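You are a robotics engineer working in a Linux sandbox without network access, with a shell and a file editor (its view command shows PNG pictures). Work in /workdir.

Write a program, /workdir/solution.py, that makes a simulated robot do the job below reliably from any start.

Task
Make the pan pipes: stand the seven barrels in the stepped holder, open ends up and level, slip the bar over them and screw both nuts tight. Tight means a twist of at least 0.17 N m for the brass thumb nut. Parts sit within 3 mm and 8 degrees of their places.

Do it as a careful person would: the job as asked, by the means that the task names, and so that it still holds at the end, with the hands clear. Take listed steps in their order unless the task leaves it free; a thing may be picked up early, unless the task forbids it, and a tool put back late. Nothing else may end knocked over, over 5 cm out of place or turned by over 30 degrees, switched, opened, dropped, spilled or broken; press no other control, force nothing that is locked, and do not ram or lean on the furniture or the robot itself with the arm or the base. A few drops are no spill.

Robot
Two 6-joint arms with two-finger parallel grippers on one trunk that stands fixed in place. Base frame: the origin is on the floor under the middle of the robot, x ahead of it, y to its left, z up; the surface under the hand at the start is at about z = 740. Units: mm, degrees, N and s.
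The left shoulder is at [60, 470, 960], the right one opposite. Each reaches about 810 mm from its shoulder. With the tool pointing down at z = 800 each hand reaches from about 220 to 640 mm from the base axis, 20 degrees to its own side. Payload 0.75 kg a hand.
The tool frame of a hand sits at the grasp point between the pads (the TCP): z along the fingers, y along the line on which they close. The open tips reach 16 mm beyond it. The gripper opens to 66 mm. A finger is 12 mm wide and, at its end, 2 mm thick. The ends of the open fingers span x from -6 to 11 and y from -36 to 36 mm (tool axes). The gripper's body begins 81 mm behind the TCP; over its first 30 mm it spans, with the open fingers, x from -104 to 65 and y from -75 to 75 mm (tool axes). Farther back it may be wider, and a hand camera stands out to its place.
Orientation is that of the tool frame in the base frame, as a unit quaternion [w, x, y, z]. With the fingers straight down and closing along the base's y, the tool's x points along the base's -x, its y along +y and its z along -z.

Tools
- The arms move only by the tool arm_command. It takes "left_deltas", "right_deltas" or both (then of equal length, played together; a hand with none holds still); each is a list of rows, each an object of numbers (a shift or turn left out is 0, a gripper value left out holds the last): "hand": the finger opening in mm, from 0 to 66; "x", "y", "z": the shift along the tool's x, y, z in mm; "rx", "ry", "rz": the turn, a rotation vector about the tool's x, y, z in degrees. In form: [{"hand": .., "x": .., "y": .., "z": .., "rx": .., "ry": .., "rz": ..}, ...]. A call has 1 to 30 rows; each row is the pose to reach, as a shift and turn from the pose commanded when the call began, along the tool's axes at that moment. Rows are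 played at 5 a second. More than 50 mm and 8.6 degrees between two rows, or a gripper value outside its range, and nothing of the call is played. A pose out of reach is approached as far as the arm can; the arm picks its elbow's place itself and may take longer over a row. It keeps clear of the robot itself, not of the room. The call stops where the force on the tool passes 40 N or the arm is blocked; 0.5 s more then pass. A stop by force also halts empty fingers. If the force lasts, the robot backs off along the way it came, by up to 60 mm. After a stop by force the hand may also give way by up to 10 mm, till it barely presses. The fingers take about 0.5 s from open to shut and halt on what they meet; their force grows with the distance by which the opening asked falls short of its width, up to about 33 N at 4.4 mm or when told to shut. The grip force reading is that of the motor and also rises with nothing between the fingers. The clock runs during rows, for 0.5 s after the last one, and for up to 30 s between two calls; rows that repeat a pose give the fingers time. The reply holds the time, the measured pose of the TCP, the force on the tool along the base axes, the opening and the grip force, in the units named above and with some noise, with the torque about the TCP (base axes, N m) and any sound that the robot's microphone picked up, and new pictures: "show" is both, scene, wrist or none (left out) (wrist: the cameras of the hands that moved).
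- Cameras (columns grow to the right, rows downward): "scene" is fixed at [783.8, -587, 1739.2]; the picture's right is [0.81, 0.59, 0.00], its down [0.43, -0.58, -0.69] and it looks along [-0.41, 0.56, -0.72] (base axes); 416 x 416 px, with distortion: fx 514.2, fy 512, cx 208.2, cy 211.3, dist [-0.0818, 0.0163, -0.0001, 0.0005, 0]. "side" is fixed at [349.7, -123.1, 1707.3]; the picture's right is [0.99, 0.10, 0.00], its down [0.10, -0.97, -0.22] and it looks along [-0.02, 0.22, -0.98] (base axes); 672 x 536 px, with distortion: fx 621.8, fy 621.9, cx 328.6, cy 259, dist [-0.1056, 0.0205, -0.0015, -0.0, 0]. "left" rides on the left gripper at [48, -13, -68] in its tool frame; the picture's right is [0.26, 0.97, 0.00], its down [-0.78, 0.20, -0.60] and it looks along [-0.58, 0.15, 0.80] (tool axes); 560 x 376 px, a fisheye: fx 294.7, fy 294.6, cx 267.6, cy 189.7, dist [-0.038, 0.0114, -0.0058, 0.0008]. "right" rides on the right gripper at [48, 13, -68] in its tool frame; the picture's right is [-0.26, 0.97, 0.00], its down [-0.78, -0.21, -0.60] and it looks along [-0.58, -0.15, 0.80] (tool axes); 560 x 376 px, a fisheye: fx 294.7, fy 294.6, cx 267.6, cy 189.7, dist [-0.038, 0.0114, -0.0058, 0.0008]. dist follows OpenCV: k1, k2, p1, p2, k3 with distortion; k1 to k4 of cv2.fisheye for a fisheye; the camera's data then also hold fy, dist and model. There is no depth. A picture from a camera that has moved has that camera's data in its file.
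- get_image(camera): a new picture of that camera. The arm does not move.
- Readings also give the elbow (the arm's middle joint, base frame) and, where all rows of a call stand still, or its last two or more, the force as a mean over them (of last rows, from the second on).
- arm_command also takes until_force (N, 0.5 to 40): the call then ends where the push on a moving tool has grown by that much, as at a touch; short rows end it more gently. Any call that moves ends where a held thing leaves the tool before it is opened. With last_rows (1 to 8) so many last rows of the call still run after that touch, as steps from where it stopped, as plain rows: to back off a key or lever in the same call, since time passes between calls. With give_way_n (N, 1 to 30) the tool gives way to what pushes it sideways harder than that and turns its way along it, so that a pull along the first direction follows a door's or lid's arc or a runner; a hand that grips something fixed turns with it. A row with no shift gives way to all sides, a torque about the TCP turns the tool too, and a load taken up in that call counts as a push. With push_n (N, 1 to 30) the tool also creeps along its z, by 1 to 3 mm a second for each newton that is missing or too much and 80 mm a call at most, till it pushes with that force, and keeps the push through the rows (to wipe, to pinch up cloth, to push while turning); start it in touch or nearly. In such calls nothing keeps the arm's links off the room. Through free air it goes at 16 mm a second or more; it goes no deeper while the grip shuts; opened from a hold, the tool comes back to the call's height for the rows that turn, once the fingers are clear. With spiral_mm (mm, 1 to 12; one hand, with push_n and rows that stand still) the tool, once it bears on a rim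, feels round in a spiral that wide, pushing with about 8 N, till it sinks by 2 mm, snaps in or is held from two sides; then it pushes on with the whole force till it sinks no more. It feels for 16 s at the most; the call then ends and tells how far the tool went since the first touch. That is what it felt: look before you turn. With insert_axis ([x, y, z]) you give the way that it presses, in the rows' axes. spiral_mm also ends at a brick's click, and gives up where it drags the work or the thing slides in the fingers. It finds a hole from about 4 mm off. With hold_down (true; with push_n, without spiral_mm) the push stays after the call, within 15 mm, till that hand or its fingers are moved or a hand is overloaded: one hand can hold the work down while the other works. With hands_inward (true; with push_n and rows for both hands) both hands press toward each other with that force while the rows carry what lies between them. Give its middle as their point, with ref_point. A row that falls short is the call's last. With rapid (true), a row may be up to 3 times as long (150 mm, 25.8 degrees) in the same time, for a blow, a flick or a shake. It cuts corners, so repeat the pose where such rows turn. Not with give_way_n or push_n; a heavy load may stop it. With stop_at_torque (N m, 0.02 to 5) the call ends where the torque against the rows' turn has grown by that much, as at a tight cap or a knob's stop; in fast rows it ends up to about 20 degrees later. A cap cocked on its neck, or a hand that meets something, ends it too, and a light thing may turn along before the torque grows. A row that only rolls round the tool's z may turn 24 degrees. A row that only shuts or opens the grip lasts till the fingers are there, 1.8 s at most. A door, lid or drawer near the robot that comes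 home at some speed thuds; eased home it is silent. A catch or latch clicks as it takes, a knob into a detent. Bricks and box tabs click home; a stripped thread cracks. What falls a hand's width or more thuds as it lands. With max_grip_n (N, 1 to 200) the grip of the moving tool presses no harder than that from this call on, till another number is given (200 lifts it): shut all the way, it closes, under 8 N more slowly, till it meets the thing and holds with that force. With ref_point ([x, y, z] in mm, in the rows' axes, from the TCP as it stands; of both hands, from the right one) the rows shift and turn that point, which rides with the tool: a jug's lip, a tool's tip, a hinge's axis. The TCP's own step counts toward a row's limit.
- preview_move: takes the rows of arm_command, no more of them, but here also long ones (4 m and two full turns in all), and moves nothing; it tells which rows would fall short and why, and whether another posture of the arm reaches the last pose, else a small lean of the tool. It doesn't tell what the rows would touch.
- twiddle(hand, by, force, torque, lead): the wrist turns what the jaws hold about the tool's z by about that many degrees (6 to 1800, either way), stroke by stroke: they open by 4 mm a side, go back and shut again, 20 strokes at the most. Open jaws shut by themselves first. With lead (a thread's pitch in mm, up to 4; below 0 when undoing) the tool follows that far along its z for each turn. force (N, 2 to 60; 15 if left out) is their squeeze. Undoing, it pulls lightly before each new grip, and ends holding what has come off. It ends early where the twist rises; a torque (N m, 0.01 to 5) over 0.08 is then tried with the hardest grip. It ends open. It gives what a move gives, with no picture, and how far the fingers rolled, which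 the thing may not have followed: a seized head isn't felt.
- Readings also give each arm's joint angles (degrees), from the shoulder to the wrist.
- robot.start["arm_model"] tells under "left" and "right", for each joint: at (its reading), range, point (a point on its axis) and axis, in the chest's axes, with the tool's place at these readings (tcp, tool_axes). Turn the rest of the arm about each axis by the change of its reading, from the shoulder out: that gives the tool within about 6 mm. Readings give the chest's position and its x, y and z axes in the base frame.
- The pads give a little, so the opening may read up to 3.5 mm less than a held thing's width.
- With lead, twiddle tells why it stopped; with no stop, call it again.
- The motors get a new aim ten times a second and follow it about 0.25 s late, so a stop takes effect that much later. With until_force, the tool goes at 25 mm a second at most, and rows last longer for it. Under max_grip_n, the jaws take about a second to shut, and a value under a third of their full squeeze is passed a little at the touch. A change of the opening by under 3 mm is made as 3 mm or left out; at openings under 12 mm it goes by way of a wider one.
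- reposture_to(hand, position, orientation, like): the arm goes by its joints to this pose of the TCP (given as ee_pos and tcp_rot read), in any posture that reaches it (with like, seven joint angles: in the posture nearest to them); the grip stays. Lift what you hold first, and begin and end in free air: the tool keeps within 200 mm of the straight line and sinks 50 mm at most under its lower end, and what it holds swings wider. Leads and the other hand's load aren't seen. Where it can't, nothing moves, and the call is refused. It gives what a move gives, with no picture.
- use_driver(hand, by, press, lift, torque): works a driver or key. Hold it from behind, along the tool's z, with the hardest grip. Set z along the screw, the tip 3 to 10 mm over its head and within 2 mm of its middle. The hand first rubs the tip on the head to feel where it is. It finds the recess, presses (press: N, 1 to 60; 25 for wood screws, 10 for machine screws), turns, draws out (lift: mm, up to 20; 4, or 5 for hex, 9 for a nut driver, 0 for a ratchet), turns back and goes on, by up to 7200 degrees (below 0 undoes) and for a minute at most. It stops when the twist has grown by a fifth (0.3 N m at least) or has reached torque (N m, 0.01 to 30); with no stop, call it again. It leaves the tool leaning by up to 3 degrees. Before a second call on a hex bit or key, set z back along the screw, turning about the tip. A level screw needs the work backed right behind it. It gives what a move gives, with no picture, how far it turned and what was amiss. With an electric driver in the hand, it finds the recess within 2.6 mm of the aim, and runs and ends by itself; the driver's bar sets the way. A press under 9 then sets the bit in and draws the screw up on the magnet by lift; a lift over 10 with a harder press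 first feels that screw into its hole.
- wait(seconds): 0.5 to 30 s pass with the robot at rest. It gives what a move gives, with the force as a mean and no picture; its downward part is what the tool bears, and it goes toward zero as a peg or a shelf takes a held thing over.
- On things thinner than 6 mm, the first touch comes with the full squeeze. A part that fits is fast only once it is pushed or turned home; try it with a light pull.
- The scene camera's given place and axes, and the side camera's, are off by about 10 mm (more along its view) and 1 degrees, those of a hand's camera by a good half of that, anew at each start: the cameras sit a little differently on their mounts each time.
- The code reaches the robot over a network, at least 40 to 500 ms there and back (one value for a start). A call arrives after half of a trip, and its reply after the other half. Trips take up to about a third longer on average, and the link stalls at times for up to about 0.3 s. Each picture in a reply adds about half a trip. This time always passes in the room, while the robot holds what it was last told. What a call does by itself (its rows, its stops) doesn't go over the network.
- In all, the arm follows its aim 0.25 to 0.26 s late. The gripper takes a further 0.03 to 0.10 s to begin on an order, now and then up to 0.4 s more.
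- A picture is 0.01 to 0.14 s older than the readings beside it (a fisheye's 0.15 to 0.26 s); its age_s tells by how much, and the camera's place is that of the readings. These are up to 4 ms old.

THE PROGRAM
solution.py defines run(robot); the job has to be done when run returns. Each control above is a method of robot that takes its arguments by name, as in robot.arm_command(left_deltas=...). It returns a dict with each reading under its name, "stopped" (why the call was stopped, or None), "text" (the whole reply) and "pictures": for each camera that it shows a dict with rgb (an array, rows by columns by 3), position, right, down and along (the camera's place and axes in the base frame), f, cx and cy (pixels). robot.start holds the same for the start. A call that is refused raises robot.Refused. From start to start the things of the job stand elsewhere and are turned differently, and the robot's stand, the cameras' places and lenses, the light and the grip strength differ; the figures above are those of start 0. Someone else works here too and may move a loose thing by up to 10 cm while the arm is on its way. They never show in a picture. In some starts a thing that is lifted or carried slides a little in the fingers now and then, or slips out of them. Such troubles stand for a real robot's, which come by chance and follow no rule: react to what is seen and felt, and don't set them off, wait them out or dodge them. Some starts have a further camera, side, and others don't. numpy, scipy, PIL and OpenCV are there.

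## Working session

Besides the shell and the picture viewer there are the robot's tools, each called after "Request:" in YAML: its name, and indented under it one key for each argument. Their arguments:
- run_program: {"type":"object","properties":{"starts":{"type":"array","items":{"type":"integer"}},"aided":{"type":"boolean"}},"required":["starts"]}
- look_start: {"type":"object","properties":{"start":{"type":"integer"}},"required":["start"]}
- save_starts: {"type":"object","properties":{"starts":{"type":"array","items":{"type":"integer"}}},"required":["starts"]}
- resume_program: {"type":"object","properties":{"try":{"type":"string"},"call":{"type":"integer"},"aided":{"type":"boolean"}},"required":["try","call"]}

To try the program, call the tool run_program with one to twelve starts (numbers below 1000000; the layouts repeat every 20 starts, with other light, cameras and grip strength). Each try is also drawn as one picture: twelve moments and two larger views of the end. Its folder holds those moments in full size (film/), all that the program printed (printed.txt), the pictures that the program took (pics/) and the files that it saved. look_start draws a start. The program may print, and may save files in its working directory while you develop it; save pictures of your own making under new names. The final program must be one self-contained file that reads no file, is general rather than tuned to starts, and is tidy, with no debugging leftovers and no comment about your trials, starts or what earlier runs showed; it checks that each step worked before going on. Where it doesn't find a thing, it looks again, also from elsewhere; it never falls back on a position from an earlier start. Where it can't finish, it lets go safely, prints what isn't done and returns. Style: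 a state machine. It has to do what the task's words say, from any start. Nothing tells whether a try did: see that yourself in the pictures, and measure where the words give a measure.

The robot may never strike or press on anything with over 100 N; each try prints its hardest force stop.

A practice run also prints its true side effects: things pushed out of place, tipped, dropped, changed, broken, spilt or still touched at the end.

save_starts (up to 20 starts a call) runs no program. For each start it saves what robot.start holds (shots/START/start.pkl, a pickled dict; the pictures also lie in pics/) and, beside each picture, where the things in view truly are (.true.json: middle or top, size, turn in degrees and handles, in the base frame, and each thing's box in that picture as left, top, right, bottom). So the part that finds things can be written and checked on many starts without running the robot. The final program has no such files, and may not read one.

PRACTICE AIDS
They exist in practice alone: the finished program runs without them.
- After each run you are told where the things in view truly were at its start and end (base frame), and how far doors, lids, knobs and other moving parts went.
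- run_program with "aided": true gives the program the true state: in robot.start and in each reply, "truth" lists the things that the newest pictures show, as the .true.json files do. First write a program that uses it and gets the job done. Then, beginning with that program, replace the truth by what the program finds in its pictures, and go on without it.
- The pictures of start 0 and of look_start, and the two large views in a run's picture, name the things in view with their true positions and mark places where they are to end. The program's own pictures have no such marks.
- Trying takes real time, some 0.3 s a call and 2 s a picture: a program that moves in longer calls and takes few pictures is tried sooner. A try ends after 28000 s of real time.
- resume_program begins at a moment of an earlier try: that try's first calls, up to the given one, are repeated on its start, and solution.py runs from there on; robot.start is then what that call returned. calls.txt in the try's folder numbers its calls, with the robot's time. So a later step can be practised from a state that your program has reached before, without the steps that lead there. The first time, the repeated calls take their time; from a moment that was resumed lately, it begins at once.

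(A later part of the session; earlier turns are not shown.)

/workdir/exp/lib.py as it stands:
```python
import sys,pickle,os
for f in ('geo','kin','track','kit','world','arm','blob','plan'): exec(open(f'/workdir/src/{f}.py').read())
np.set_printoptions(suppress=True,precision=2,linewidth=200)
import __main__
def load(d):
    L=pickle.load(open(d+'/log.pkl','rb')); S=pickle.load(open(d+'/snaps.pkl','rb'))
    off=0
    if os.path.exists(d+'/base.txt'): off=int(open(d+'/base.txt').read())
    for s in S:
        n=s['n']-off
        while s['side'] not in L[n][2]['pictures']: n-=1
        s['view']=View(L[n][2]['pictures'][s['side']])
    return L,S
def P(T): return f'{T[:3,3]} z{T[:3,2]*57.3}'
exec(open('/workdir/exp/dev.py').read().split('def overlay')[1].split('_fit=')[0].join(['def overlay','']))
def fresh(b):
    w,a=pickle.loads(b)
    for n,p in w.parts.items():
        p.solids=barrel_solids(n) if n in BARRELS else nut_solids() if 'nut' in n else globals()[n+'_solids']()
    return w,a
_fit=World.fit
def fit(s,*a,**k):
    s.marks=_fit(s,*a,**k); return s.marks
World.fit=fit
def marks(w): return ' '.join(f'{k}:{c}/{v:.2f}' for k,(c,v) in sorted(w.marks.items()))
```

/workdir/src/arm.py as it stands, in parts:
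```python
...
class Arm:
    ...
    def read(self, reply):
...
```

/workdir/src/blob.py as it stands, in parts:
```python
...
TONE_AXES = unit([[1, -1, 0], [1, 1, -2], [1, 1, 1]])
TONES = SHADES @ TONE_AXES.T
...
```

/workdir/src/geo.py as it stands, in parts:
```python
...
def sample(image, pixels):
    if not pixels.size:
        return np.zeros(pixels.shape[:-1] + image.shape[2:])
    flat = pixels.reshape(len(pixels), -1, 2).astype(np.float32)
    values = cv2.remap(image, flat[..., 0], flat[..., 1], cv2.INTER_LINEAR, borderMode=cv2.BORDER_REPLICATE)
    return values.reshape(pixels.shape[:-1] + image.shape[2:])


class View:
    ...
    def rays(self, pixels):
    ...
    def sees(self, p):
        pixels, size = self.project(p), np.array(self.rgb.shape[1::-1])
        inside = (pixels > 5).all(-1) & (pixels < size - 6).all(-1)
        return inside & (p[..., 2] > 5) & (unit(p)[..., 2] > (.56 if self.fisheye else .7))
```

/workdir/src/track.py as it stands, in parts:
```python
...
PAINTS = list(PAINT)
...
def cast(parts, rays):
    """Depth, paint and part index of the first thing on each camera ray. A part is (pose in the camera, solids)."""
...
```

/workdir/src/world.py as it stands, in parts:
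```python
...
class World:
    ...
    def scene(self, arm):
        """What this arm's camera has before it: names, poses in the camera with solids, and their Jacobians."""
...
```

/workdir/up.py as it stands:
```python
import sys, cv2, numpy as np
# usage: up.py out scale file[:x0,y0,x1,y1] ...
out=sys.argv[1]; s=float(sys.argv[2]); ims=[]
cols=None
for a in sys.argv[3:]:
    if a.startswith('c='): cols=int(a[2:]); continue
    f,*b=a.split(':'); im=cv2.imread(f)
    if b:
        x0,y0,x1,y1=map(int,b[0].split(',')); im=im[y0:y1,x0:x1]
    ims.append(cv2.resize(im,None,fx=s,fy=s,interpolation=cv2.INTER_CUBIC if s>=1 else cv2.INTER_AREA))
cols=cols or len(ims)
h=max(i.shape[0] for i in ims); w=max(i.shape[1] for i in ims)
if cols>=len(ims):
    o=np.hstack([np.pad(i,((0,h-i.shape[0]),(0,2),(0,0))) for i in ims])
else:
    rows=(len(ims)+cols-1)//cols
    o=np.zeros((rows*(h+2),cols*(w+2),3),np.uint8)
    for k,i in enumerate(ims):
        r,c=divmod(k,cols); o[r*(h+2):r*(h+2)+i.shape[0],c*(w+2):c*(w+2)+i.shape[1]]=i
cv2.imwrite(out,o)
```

View /workdir/v/a.png

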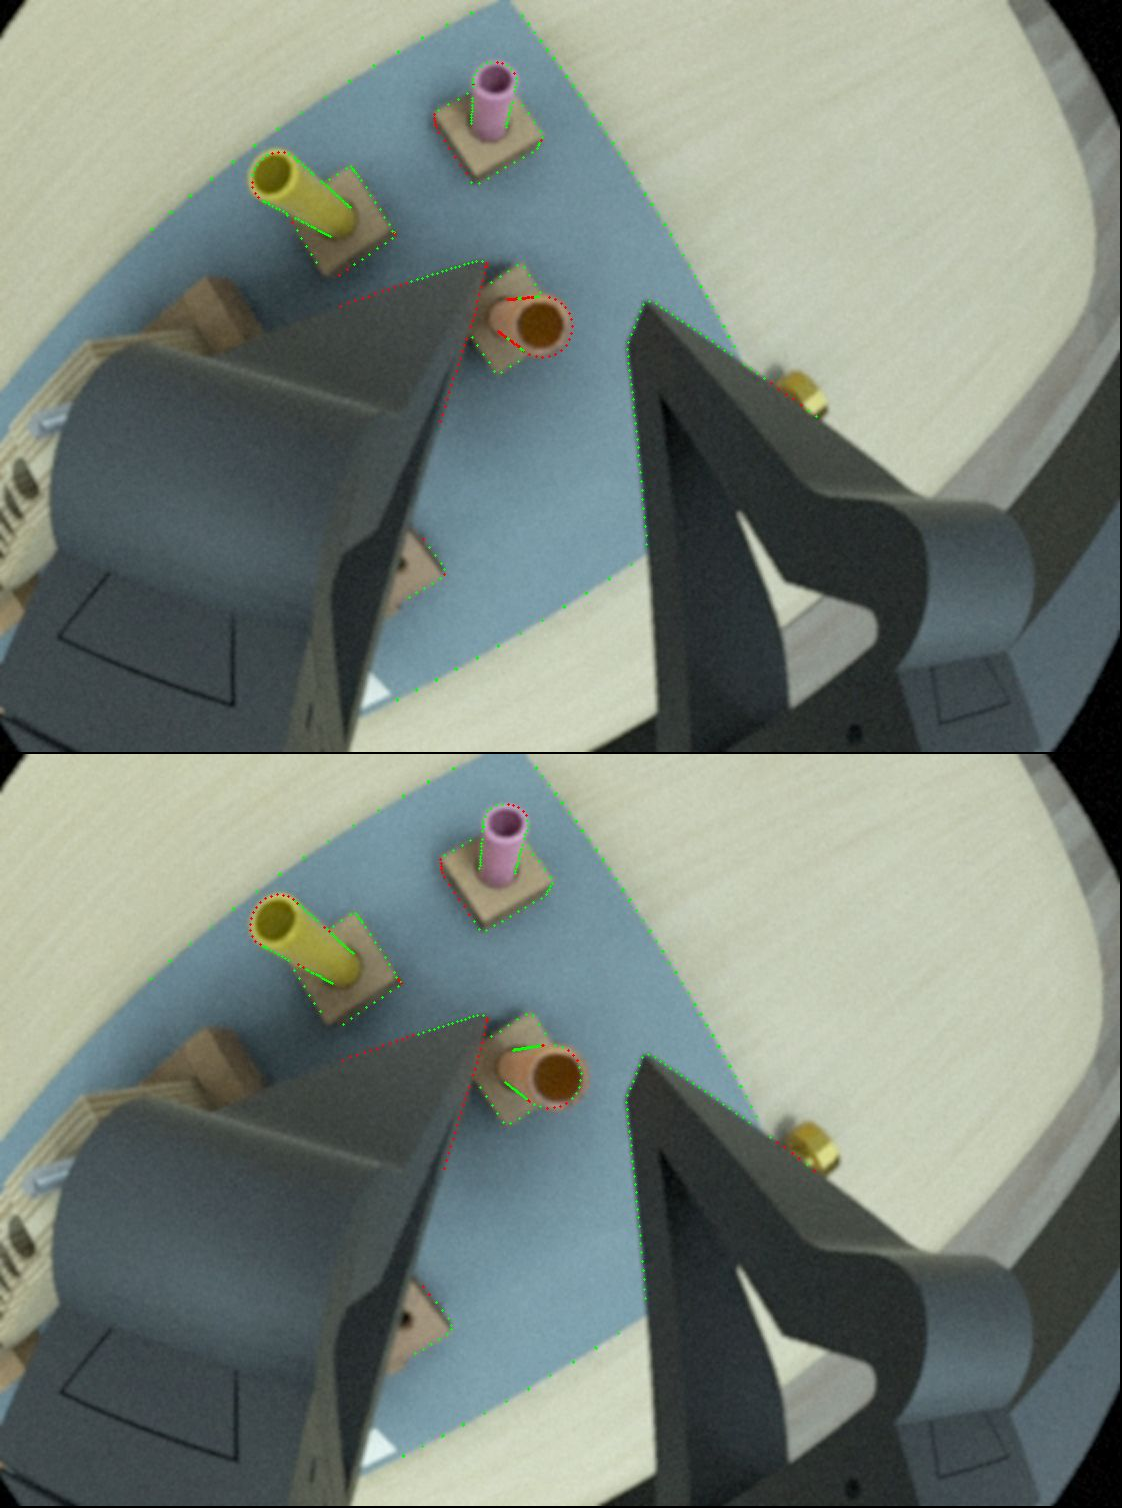

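```bash
cd /workdir; cat tmp/c1.py; grep -n -A24 "== inspect" runs/025_start0/printed.txt | cut -c1-200 | head -40; ls runs/025_start0/o07*
```

```text
exec(open('/workdir/exp/lib.py').read())
import collections
for run in sys.argv[1:]:
    L,S=load('runs/'+run); D=collections.defaultdict(list)
    for s in S[::2]:
        w,a=fresh(s['after']); v=s['view']; names,parts,_=w.scene(a)
        px=np.stack(np.meshgrid(np.arange(4,556,3),np.arange(4,372,3)),-1).astype(float); rays=v.rays(px.reshape(-1,2))
        d,p,o=cast(parts,rays); p=p.reshape(px.shape[:2]); ok=v.sees(rays*100).reshape(p.shape)
        t=np.log(sample(cv2.GaussianBlur(v.rgb,(0,0),.8),px)+8)@TONE_AXES.T
        for i,n in enumerate(PAINTS):
            m=cv2.erode((p==i).astype(np.uint8),np.ones((3,3)))*ok>0
            if m.sum()>12: D[s['side'],n].append(np.median(t[m],0))
    for (side,n),x in sorted(D.items(),key=lambda k:(PAINTS.index(k[0][1]),k[0][0])):
        x=np.array(x); print(f'{n:8s}{side:6s}',len(x),'model',TONES[PAINTS.index(n)],'med',np.median(x,0),'p10',np.percentile(x,10,axis=0),'p90',np.percentile(x,90,axis=0))
449:== inspect None call 723 t 1716 real 1703
450-  look 724 l th31 az-60 d [0.1 1.2 0.2] [ 0.   0.2 -0.1] board:172/0.95 fingers:101/0.98 holder:31/0.68  
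451-      recheck red gain 0.029 match 0.65 d [ 0.   0.  -1.5] 0.0deg [44.9 51.1 19.8] z[ 0.2 -0.  57.3]
452-      recheck orange gain 0.023 match 0.60 d [ 0.   0.  -1.5] 0.0deg [45.  34.1 31.8] z[ 0.2 -0.  57.3]
453-      recheck yellow gain 0.013 match 0.60 d [ 0.  0. -1.] 0.0deg [45.1 17.1 42.5] z[ 0.2 -0.  57.3]
454-      recheck green gain 0.017 match 0.22 d [ 0.   0.  -1.5] 0.0deg [45.2  0.1 47.4] z[ 0.2 -0.  57.3]
455-      recheck blue gain 0.009 match 0.42 d [ 0.   0.  -1.5] 0.0deg [ 45.2 -16.9  56.4] z[ 0.2 -0.  57.3]
456-      recheck purple gain 0.019 match 0.60 d [ 0.  0. -1.] 0.0deg [ 45.3 -33.9  64.4] z[ 0.2 -0.  57.3]
457-      recheck pink gain 0.036 match 0.64 d [ 0.  0. -2.] 0.0deg [ 45.4 -50.9  71.5] z[ 0.2 -0.  57.3]
458-      recheck right nut gain 0.004 match 0.35 d [ 0.   0.  -0.5] 0.0deg [ 45.8 -87.9 110.5] z[-0.   0.  57.3]
459-  look 727 r th31 az60 d [0.2 0.4 1.1] [0.1 0.  0.3] board:184/0.97 fingers:106/1.00 holder:41/0.68  
460-      recheck red gain 0.013 match 0.61 d [ 0.   0.  -0.5] 0.0deg [45.1 51.  19.8] z[ 0.2 -0.  57.3]
461-      recheck orange gain 0.002 match 0.53 d [ 0.  0. -1.] 0.0deg [45.2 34.  31.8] z[ 0.2 -0.  57.3]
462-      recheck yellow gain 0.015 match 0.75 d [ 0.  0. -1.] 0.0deg [45.3 17.  42.5] z[ 0.2 -0.  57.3]
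463-      recheck green gain 0.015 match 0.37 d [ 0.  0. -2.] 0.0deg [45.3  0.  47.4] z[ 0.2 -0.  57.3]
464-      recheck blue gain 0.012 match 0.57 d [ 0.  0. -1.] 0.0deg [ 45.4 -17.   56.4] z[ 0.2 -0.  57.3]
465-      recheck purple gain 0.010 match 0.66 d [ 0.  0. -1.] 0.0deg [ 45.4 -34.   64.4] z[ 0.2 -0.  57.3]
466-      recheck pink gain 0.019 match 0.80 d [ 0.  0. -1.] 0.0deg [ 45.5 -51.   71.4] z[ 0.2 -0.  57.3]
467-== search green call 727 t 1733 real 1716
468-  look 729 l th15 az-44 d [ 0.1  0.5 -0.8] [ 0.1 -0.1  0.1] bar:128/0.70 board:196/0.93 fingers:109/0.98 holder:89/0.60  
469-  look 730 l th15 az-90 d [-0.2 -0.1  0.5] [-0.1 -0.   0.1] board:256/0.97 fingers:115/1.00 holder:31/0.58  
470-  look 731 l th-1 az-89 d [ 0.  -0.1 -0.6] [-0.1  0.1 -0. ] board:335/0.95 fingers:112/1.00 holder:10/0.30  
471-  look 732 l th2 az-90 d [ 0.1 -0.   0.5] [ 0.1 -0.1 -0. ] board:348/0.91 fingers:114/1.00 holder:63/0.89 right nut:31/0.65  
472-  look 733 l th15 az-30 d [-0.5  0.1 -0.1] [-0.   0.  -0.1] bar:119/0.66 board:253/0.95 fingers:103/0.91 holder:113/0.65  
473-  look 734 l th2 az1 d [0.4 0.2 0.2] [ 0.  -0.2 -0.1] board:402/0.91 fingers:110/0.99 holder:28/0.86 left nut:19/0.68  
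runs/025_start0/o0702_left.jpg
runs/025_start0/o0711_left.jpg
runs/025_start0/o0724_left.jpg
runs/025_start0/o0727_right.jpg
runs/025_start0/o0729_left.jpg
runs/025_start0/o0730_left.jpg
runs/025_start0/o0731_left.jpg
runs/025_start0/o0732_left.jpg
runs/025_start0/o0733_left.jpg
runs/025_start0/o0734_left.jpg
runs/025_start0/o0735_left.jpg
runs/025_start0/o0737_right.jpg
runs/025_start0/o0738_right.jpg
runs/025_start0/o0740_left.jpg
runs/025_start0/o0741_left.jpg
runs/025_start0/o0742_left.jpg
runs/025_start0/o0744_right.jpg
runs/025_start0/o0745_right.jpg
runs/025_start0/o0747_left.jpg
runs/025_start0/o0750_right.jpg
runs/025_start0/o0753_left.jpg
```

```bash
cd /workdir; cat > tmp/c2.py <<'E'
exec(open('/workdir/exp/lib.py').read())
import collections
D=collections.defaultdict(list)
for run in sys.argv[1:]:
    L,S=load('runs/'+run)
    for s in S[6:170:2]:
        w,a=fresh(s['after']); v=s['view']; names,parts,_=w.scene(a)
        px=np.stack(np.meshgrid(np.arange(4,556,2),np.arange(4,372,2)),-1).astype(float); rays=v.rays(px.reshape(-1,2))
        d,p,o=cast(parts,rays); p=p.reshape(px.shape[:2]); ok=v.sees(rays*100).reshape(p.shape)
        t=np.log(sample(cv2.GaussianBlur(v.rgb,(0,0),.8),px)+8)@TONE_AXES.T
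        for i,n in enumerate(PAINTS):
            m=cv2.erode((p==i).astype(np.uint8),np.ones((3,3)))*ok>0
            if m.sum()>20: D[n,run[-1]+s['side'][0]].append(np.median(t[m],0))
    del L,S
for n in PAINTS:
    print(f'{n:8s} model',TONES[PAINTS.index(n)],' '.join(f'{k[1]}({np.median(x,0)[0]:.2f},{np.median(x,0)[1]:.2f},{np.median(x,0)[2]:.1f})' for k,x in sorted(D.items()) if k[0]==n and len(x)>2))
E
python3 tmp/c2.py 025_start0 025_start2 025_start3 025_start4; python3 up.py v/a.png 1 runs/025_start0/o0724_left.jpg runs/025_start0/o0727_right.jpg c=1
```

```text
table    model [0.   0.16 9.03] 0l(-0.02,0.14,8.7) 0r(0.01,0.16,8.9) 2l(-0.02,0.13,8.9) 2r(-0.03,0.13,9.0) 3l(-0.01,0.13,9.0) 3r(-0.02,0.10,9.0) 4l(0.03,0.19,8.8) 4r(0.00,0.15,8.8)
board    model [-0.19 -0.19  8.24] 0l(-0.19,-0.18,8.1) 0r(-0.16,-0.15,8.4) 2l(-0.19,-0.14,8.5) 2r(-0.20,-0.17,8.5) 3l(-0.17,-0.14,8.7) 3r(-0.17,-0.14,8.6) 4l(-0.14,-0.12,8.3) 4r(-0.16,-0.14,8.4)
ply      model [0.01 0.22 8.67] 0l(-0.01,0.16,8.1) 0r(0.04,0.22,8.1) 2l(0.01,0.22,8.2) 2r(0.00,0.22,8.3) 3l(-0.01,0.17,8.6) 3r(0.01,0.19,8.5) 4l(0.06,0.25,8.1) 4r(0.03,0.24,8.1)
block    model [0.1  0.31 8.17] 0l(0.06,0.28,7.9) 0r(0.10,0.33,7.8) 2l(0.06,0.32,7.7) 2r(0.05,0.28,8.2) 3l(0.07,0.32,8.0) 3r(0.07,0.29,8.0) 4l(0.12,0.34,7.7) 4r(0.10,0.35,7.7)
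bar      model [0.12 0.27 8.28] 0l(0.07,0.19,7.9) 0r(0.14,0.32,8.1) 2l(0.05,0.19,8.1) 2r(0.09,0.29,7.6) 3l(0.08,0.23,8.4) 3r(0.10,0.25,8.4) 4l(0.12,0.25,7.9) 4r(0.14,0.32,7.6)
hole     model [0.06 0.31 6.33] 0l(0.09,0.31,5.5) 0r(0.28,-0.03,6.1) 2l(0.29,0.63,5.8) 2r(0.24,-0.07,6.5) 3l(0.14,0.42,6.1) 3r(0.13,0.36,6.7) 4l(0.18,0.47,5.8)
steel    model [-0.02 -0.04  8.82] 0l(-0.08,-0.02,6.7) 0r(-0.05,0.02,6.7) 2l(-0.08,0.01,6.6) 2r(-0.10,-0.02,7.0) 3l(-0.07,0.01,7.2) 3r(-0.07,-0.01,7.1) 4l(-0.02,0.06,6.6) 4r(-0.04,0.02,6.5)
label    model [-0.03 -0.01  9.33] 0l(-0.08,-0.05,8.9) 0r(-0.06,-0.02,9.1) 2l(-0.07,-0.02,9.2) 2r(-0.10,-0.05,9.2) 3l(-0.06,-0.03,9.3) 3r(-0.06,-0.03,9.2) 4l(-0.04,0.01,9.1)
finger   model [-0.05 -0.    6.84] 0l(-0.07,-0.00,6.5) 0r(-0.04,0.04,6.8) 2l(-0.08,0.03,6.9) 2r(-0.09,-0.01,6.9) 3l(-0.06,0.04,7.1) 3r(-0.06,0.03,7.1) 4l(-0.01,0.08,6.6) 4r(-0.03,0.07,6.6)
glare    model [-0.    0.13  9.56] 
brass    model [0.07 0.81 8.11] 0l(0.05,0.75,7.6) 0r(0.08,0.77,7.9) 2l(0.05,0.79,7.4) 2r(0.04,0.76,7.9) 3l(0.05,0.76,7.9) 3r(0.02,0.66,8.6) 4l(0.09,0.81,7.2) 4r(0.07,0.63,7.9)
pink     model [ 0.27 -0.02  8.61] 0l(0.29,-0.01,7.3) 0r(0.30,0.01,8.0) 2l(0.27,0.04,8.0) 2r(0.25,-0.04,8.0) 3l(0.27,-0.02,8.1) 3r(0.27,0.03,8.3) 4l(0.33,0.06,7.4)
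purple   model [ 0.21 -0.4   8.13] 0l(0.22,-0.37,7.0) 2l(0.16,-0.31,7.3) 2r(0.20,-0.46,7.7) 3l(0.21,-0.42,7.7) 3r(0.22,-0.28,7.9) 4l(0.26,-0.30,7.0)
blue     model [-0.24 -0.57  7.96] 0l(-0.29,-0.62,6.5) 0r(-0.08,-0.32,7.5) 2l(-0.21,-0.35,6.8) 2r(-0.36,-0.69,7.3) 3l(-0.29,-0.53,7.3) 3r(-0.38,-0.67,7.6) 4l(-0.20,-0.45,6.8)
green    model [-0.57  0.08  7.79] 0l(-0.47,0.12,6.4) 0r(-0.47,0.07,7.1) 2l(-0.44,0.18,6.9) 2r(-0.52,0.13,7.0) 3l(-0.42,0.25,7.1) 3r(-0.34,0.18,7.7) 4l(-0.38,0.24,6.6)
yellow   model [0.05 0.93 8.16] 0l(0.06,0.85,7.0) 0r(0.05,0.92,7.6) 2l(0.09,0.89,7.2) 2r(0.01,0.90,7.4) 3l(0.09,0.97,7.6) 3r(0.07,0.69,8.1) 4l(0.13,0.95,7.2)
orange   model [0.3  0.89 7.93] 0l(0.30,0.75,6.9) 0r(0.32,0.94,7.3) 2l(0.29,0.67,7.2) 2r(0.27,0.83,7.5) 3l(0.32,0.88,7.5) 3r(0.30,0.80,7.6) 4l(0.36,0.92,7.0)
red      model [0.58 0.47 7.61] 0l(0.51,0.47,6.8) 2l(0.41,0.44,7.1) 2r(0.53,0.43,7.3) 3l(0.52,0.54,7.3) 3r(0.37,0.40,7.2) 4l(0.59,0.56,6.9)
```

View /workdir/v/a.png

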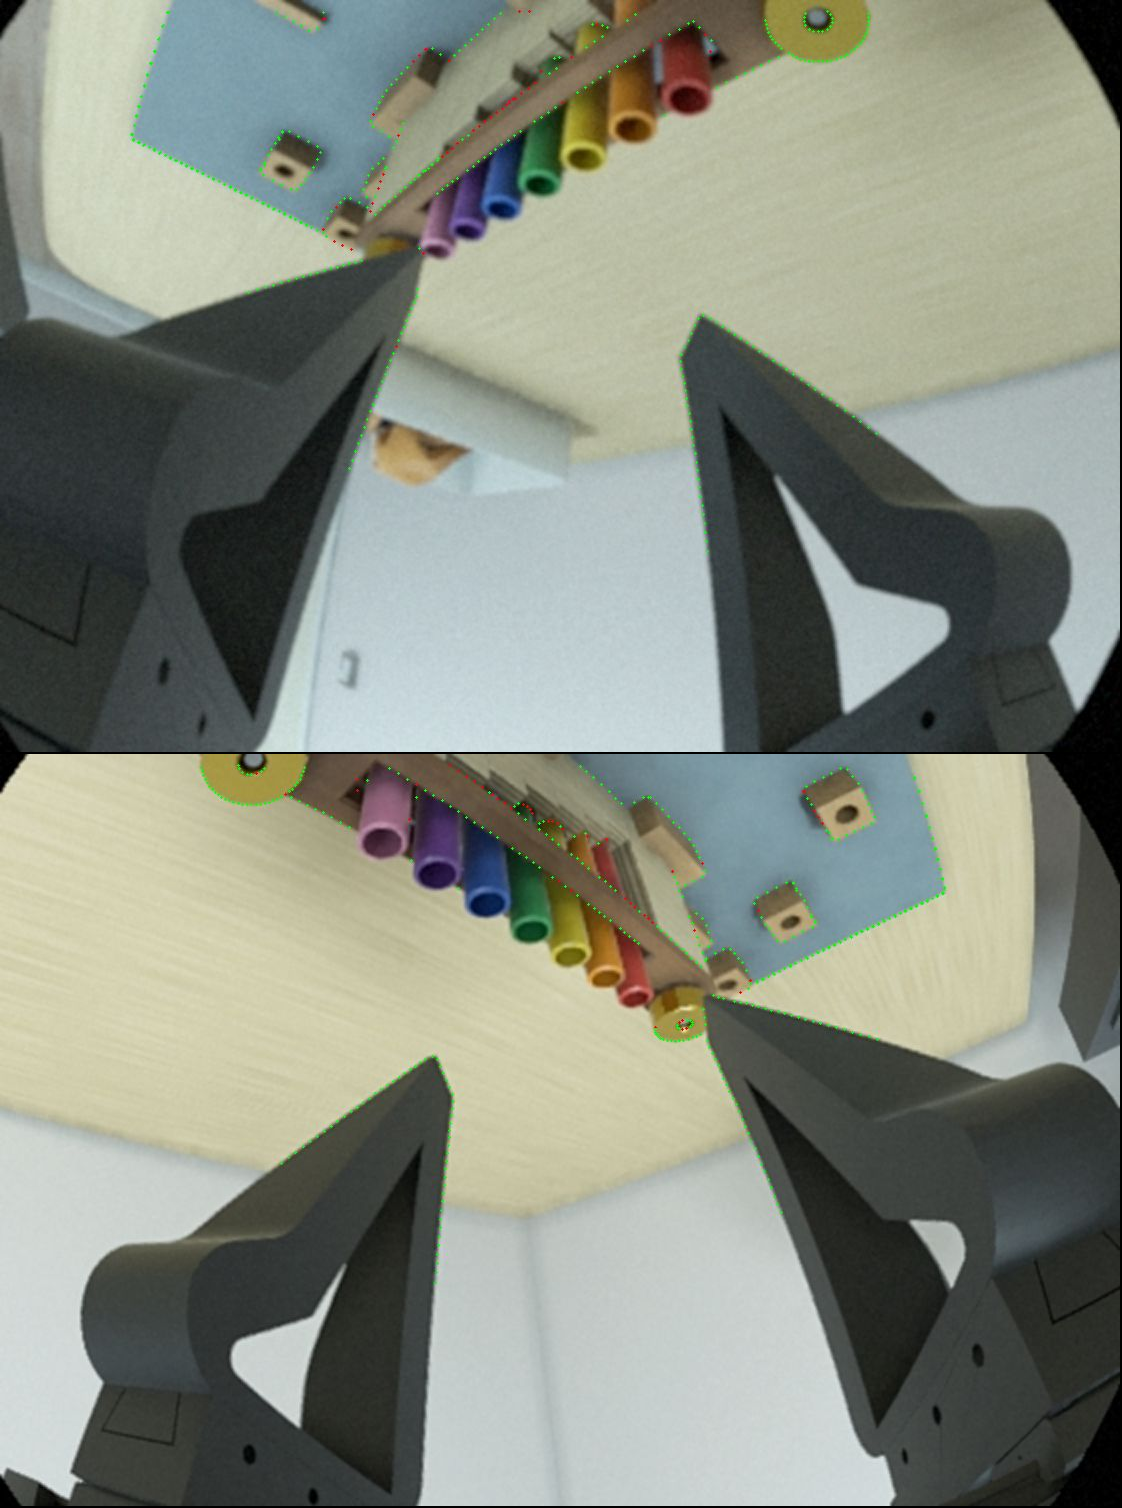

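```bash
cd /workdir; grep -n -B12 -A22 "not in its seat" runs/025_start3/printed.txt | cut -c1-230 | head -60; grep -c "not in its seat" runs/025_start*/printed.txt
```

```text
333-  look 512 r th-1 az-140 d [-1.3  0.2  0.4] [-0.2 -0.3 -0. ] bar:131/0.69 board:364/0.87 fingers:116/0.96 holder:63/0.81 right nut:75/0.69  | est-true [-2.9 -0.1 -0. ] tilt 0/0
334-      recheck right nut gain 0.009 match 0.36 d [ 0.   0.  -1.5] 0.0deg [ 44.1 -87.1 116. ] z[ 0.1 -0.  57.3]
335-      descend 514 ok (-0.3 -0.6 8) (-0.4 -0.8 -4|1)
336-      stroke end torque 0.10 height 4.5 th-1 az-112
337-== stroke right nut call 521 t 1478 real 1384
338-  look 521 r th-1 az-140 d [-0.4  0.7  0.1] [-0.1 -0.1  0.2] bar:132/0.66 board:367/0.87 fingers:110/0.92 holder:55/0.64 right nut:68/0.87  | est-true [-2.6 -0.4 -0. ] tilt 0/0
339-      recheck right nut gain 0.024 match 0.26 d [ 0.   0.  -2.5] 0.0deg [ 44.4 -87.4 115. ] z[ 0.  -0.  57.3]
340-      descend 524 ok (-0.1 -2.3 11) (0.9 -1.3 2|2) (-0.6 -0.6 -1|2)
341-      stroke end torque 0.10 height 3.6 th-0 az-112
342-== stroke right nut call 531 t 1511 real 1416
343-  look 531 r th-1 az-140 d [ 0.6 -0.5 -0.4] [ 0.2  0.1 -0.1] bar:125/0.70 board:372/0.87 fingers:109/0.92 holder:72/0.43 right nut:70/0.34 REFUTED {'holder', 'right nut'} | est-true [-2.7 -1.   0. ] tilt 0/0
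344-      recheck right nut gain 0.039 match 0.18 d [ 0.   0.  -5.5] 0.0deg [ 44.3 -87.  114. ] z[ 0.   0.  57.3]
345:right nut: it is not in its seat
346-== recover right nut call 531 t 1511 real 1416
347-== search right nut call 532 t 1512 real 1417
348-  look 533 r th0 az180 d [ 0.2 -1.3  0.5] [ 0.1  0.2 -0. ] board:476/0.73 fingers:110/0.84 holder:68/0.81 left nut:6/0.50  
349-  look 534 r th1 az120 d [0.7 0.8 0.1] [ 0.2  0.  -0. ] board:402/0.94 fingers:115/0.79 holder:43/0.58 left nut:32/0.62  
350-  look 536 l th1 az-105 d [ 1.9  0.7 -0.9] [0.1 0.1 0.3] board:397/0.86 fingers:118/0.99 holder:3/0.00  
351-  look 538 r th1 az45 d [-1.3 -0.   0.5] [ 0.1  0.2 -0.1] board:287/0.95 fingers:116/1.00  
352-  look 540 r th15 az-180 d [-0.6 -1.5 -0.5] [0.2 0.  0.1] board:319/0.81 fingers:116/0.82 holder:32/0.78  
353-  look 544 l th30 az-75 d [-3.3  0.7  0.6] [ 0.1  0.3 -0. ] bar:60/0.65 board:240/0.99 fingers:120/0.93 holder:18/0.89  
354-      resting 1.7s spot [  33.7 -235.2   19.6] pose [ 44.5 -87.5 116.4] z[-0.1  0.  57.3] match 0.00
355-  look 545 l th-1 az-75 d [ 2.8  0.5 -0.7] [ 0.2 -0.4 -0.1] board:372/0.87 fingers:117/1.00 holder:91/0.78  
356-  look 547 r th-0 az29 d [-0.2 -1.2  0.2] [ 0.1  0.1 -0.2] board:199/0.86 fingers:109/1.00 holder:87/0.94  
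357-  look 549 r th15 az165 d [-0.9 -0.5 -1.6] [0.  0.2 0.3] board:296/0.91 fingers:107/0.79  
358-  look 554 l th30 az-75 d [-3.  -1.2  1. ] [-0.3  0.4 -0. ] bar:14/0.00 board:221/0.88 fingers:120/0.92 REFUTED {'bar'} 
359-      resting 1.9s spot [ 101.9 -236.6   13.4] pose [ 44.2 -87.6 116.5] z[-0.1  0.1 57.3] match 0.00
360-  look 557 r th1 az60 d [-0.   3.2  1.9] [ 0.3 -0.2 -0.1] board:298/0.96 fingers:115/0.97 holder:49/0.88 left nut:12/0.67  
361-  look 559 l th15 az-45 d [ 1.3  0.9 -0.1] [ 0.1 -0.2  0. ] bar:66/0.38 board:113/0.39 fingers:120/1.00 holder:49/0.84 left nut:25/0.00 REFUTED {'board', 'bar', 'left nut'} 
362-  look 560 l th16 az29 d [ 1.7 -2.6 -0. ] [-0.2 -0.3 -0.5] bar:35/0.69 board:173/0.82 fingers:120/1.00 holder:16/0.94  
363-  look 561 l th-30 az76 d [-0.5 -2.   1.4] [-0.2  0.3  0.5] board:177/0.69 fingers:116/0.97 holder:69/0.86 left nut:38/0.37 REFUTED {'left nut'} 
364-      resting 1.8s spot [183.2  79.6   8. ] pose [ 44.1 -87.2 116.6] z[-0.2  0.1 57.3] match 0.00
365-  look 565 r th14 az45 d [-0.4 -1.  -3.3] [-0.2  0.3 -0.1] bar:37/0.54 board:83/0.60 fingers:118/1.00 holder:31/0.87  
366-  look 566 r th2 az61 d [0.6 2.  2.2] [ 0.4 -0.3  0.3] board:291/0.88 fingers:114/1.00 holder:40/0.85 left nut:6/0.50  
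367-  look 568 l th0 az-30 d [-0.8 -0.3 -0.2] [-0.   0.3 -0.3] board:36/0.94 fingers:120/1.00  
runs/025_start0/printed.txt:0
runs/025_start2/printed.txt:0
runs/025_start3/printed.txt:1
runs/025_start4/printed.txt:0
```

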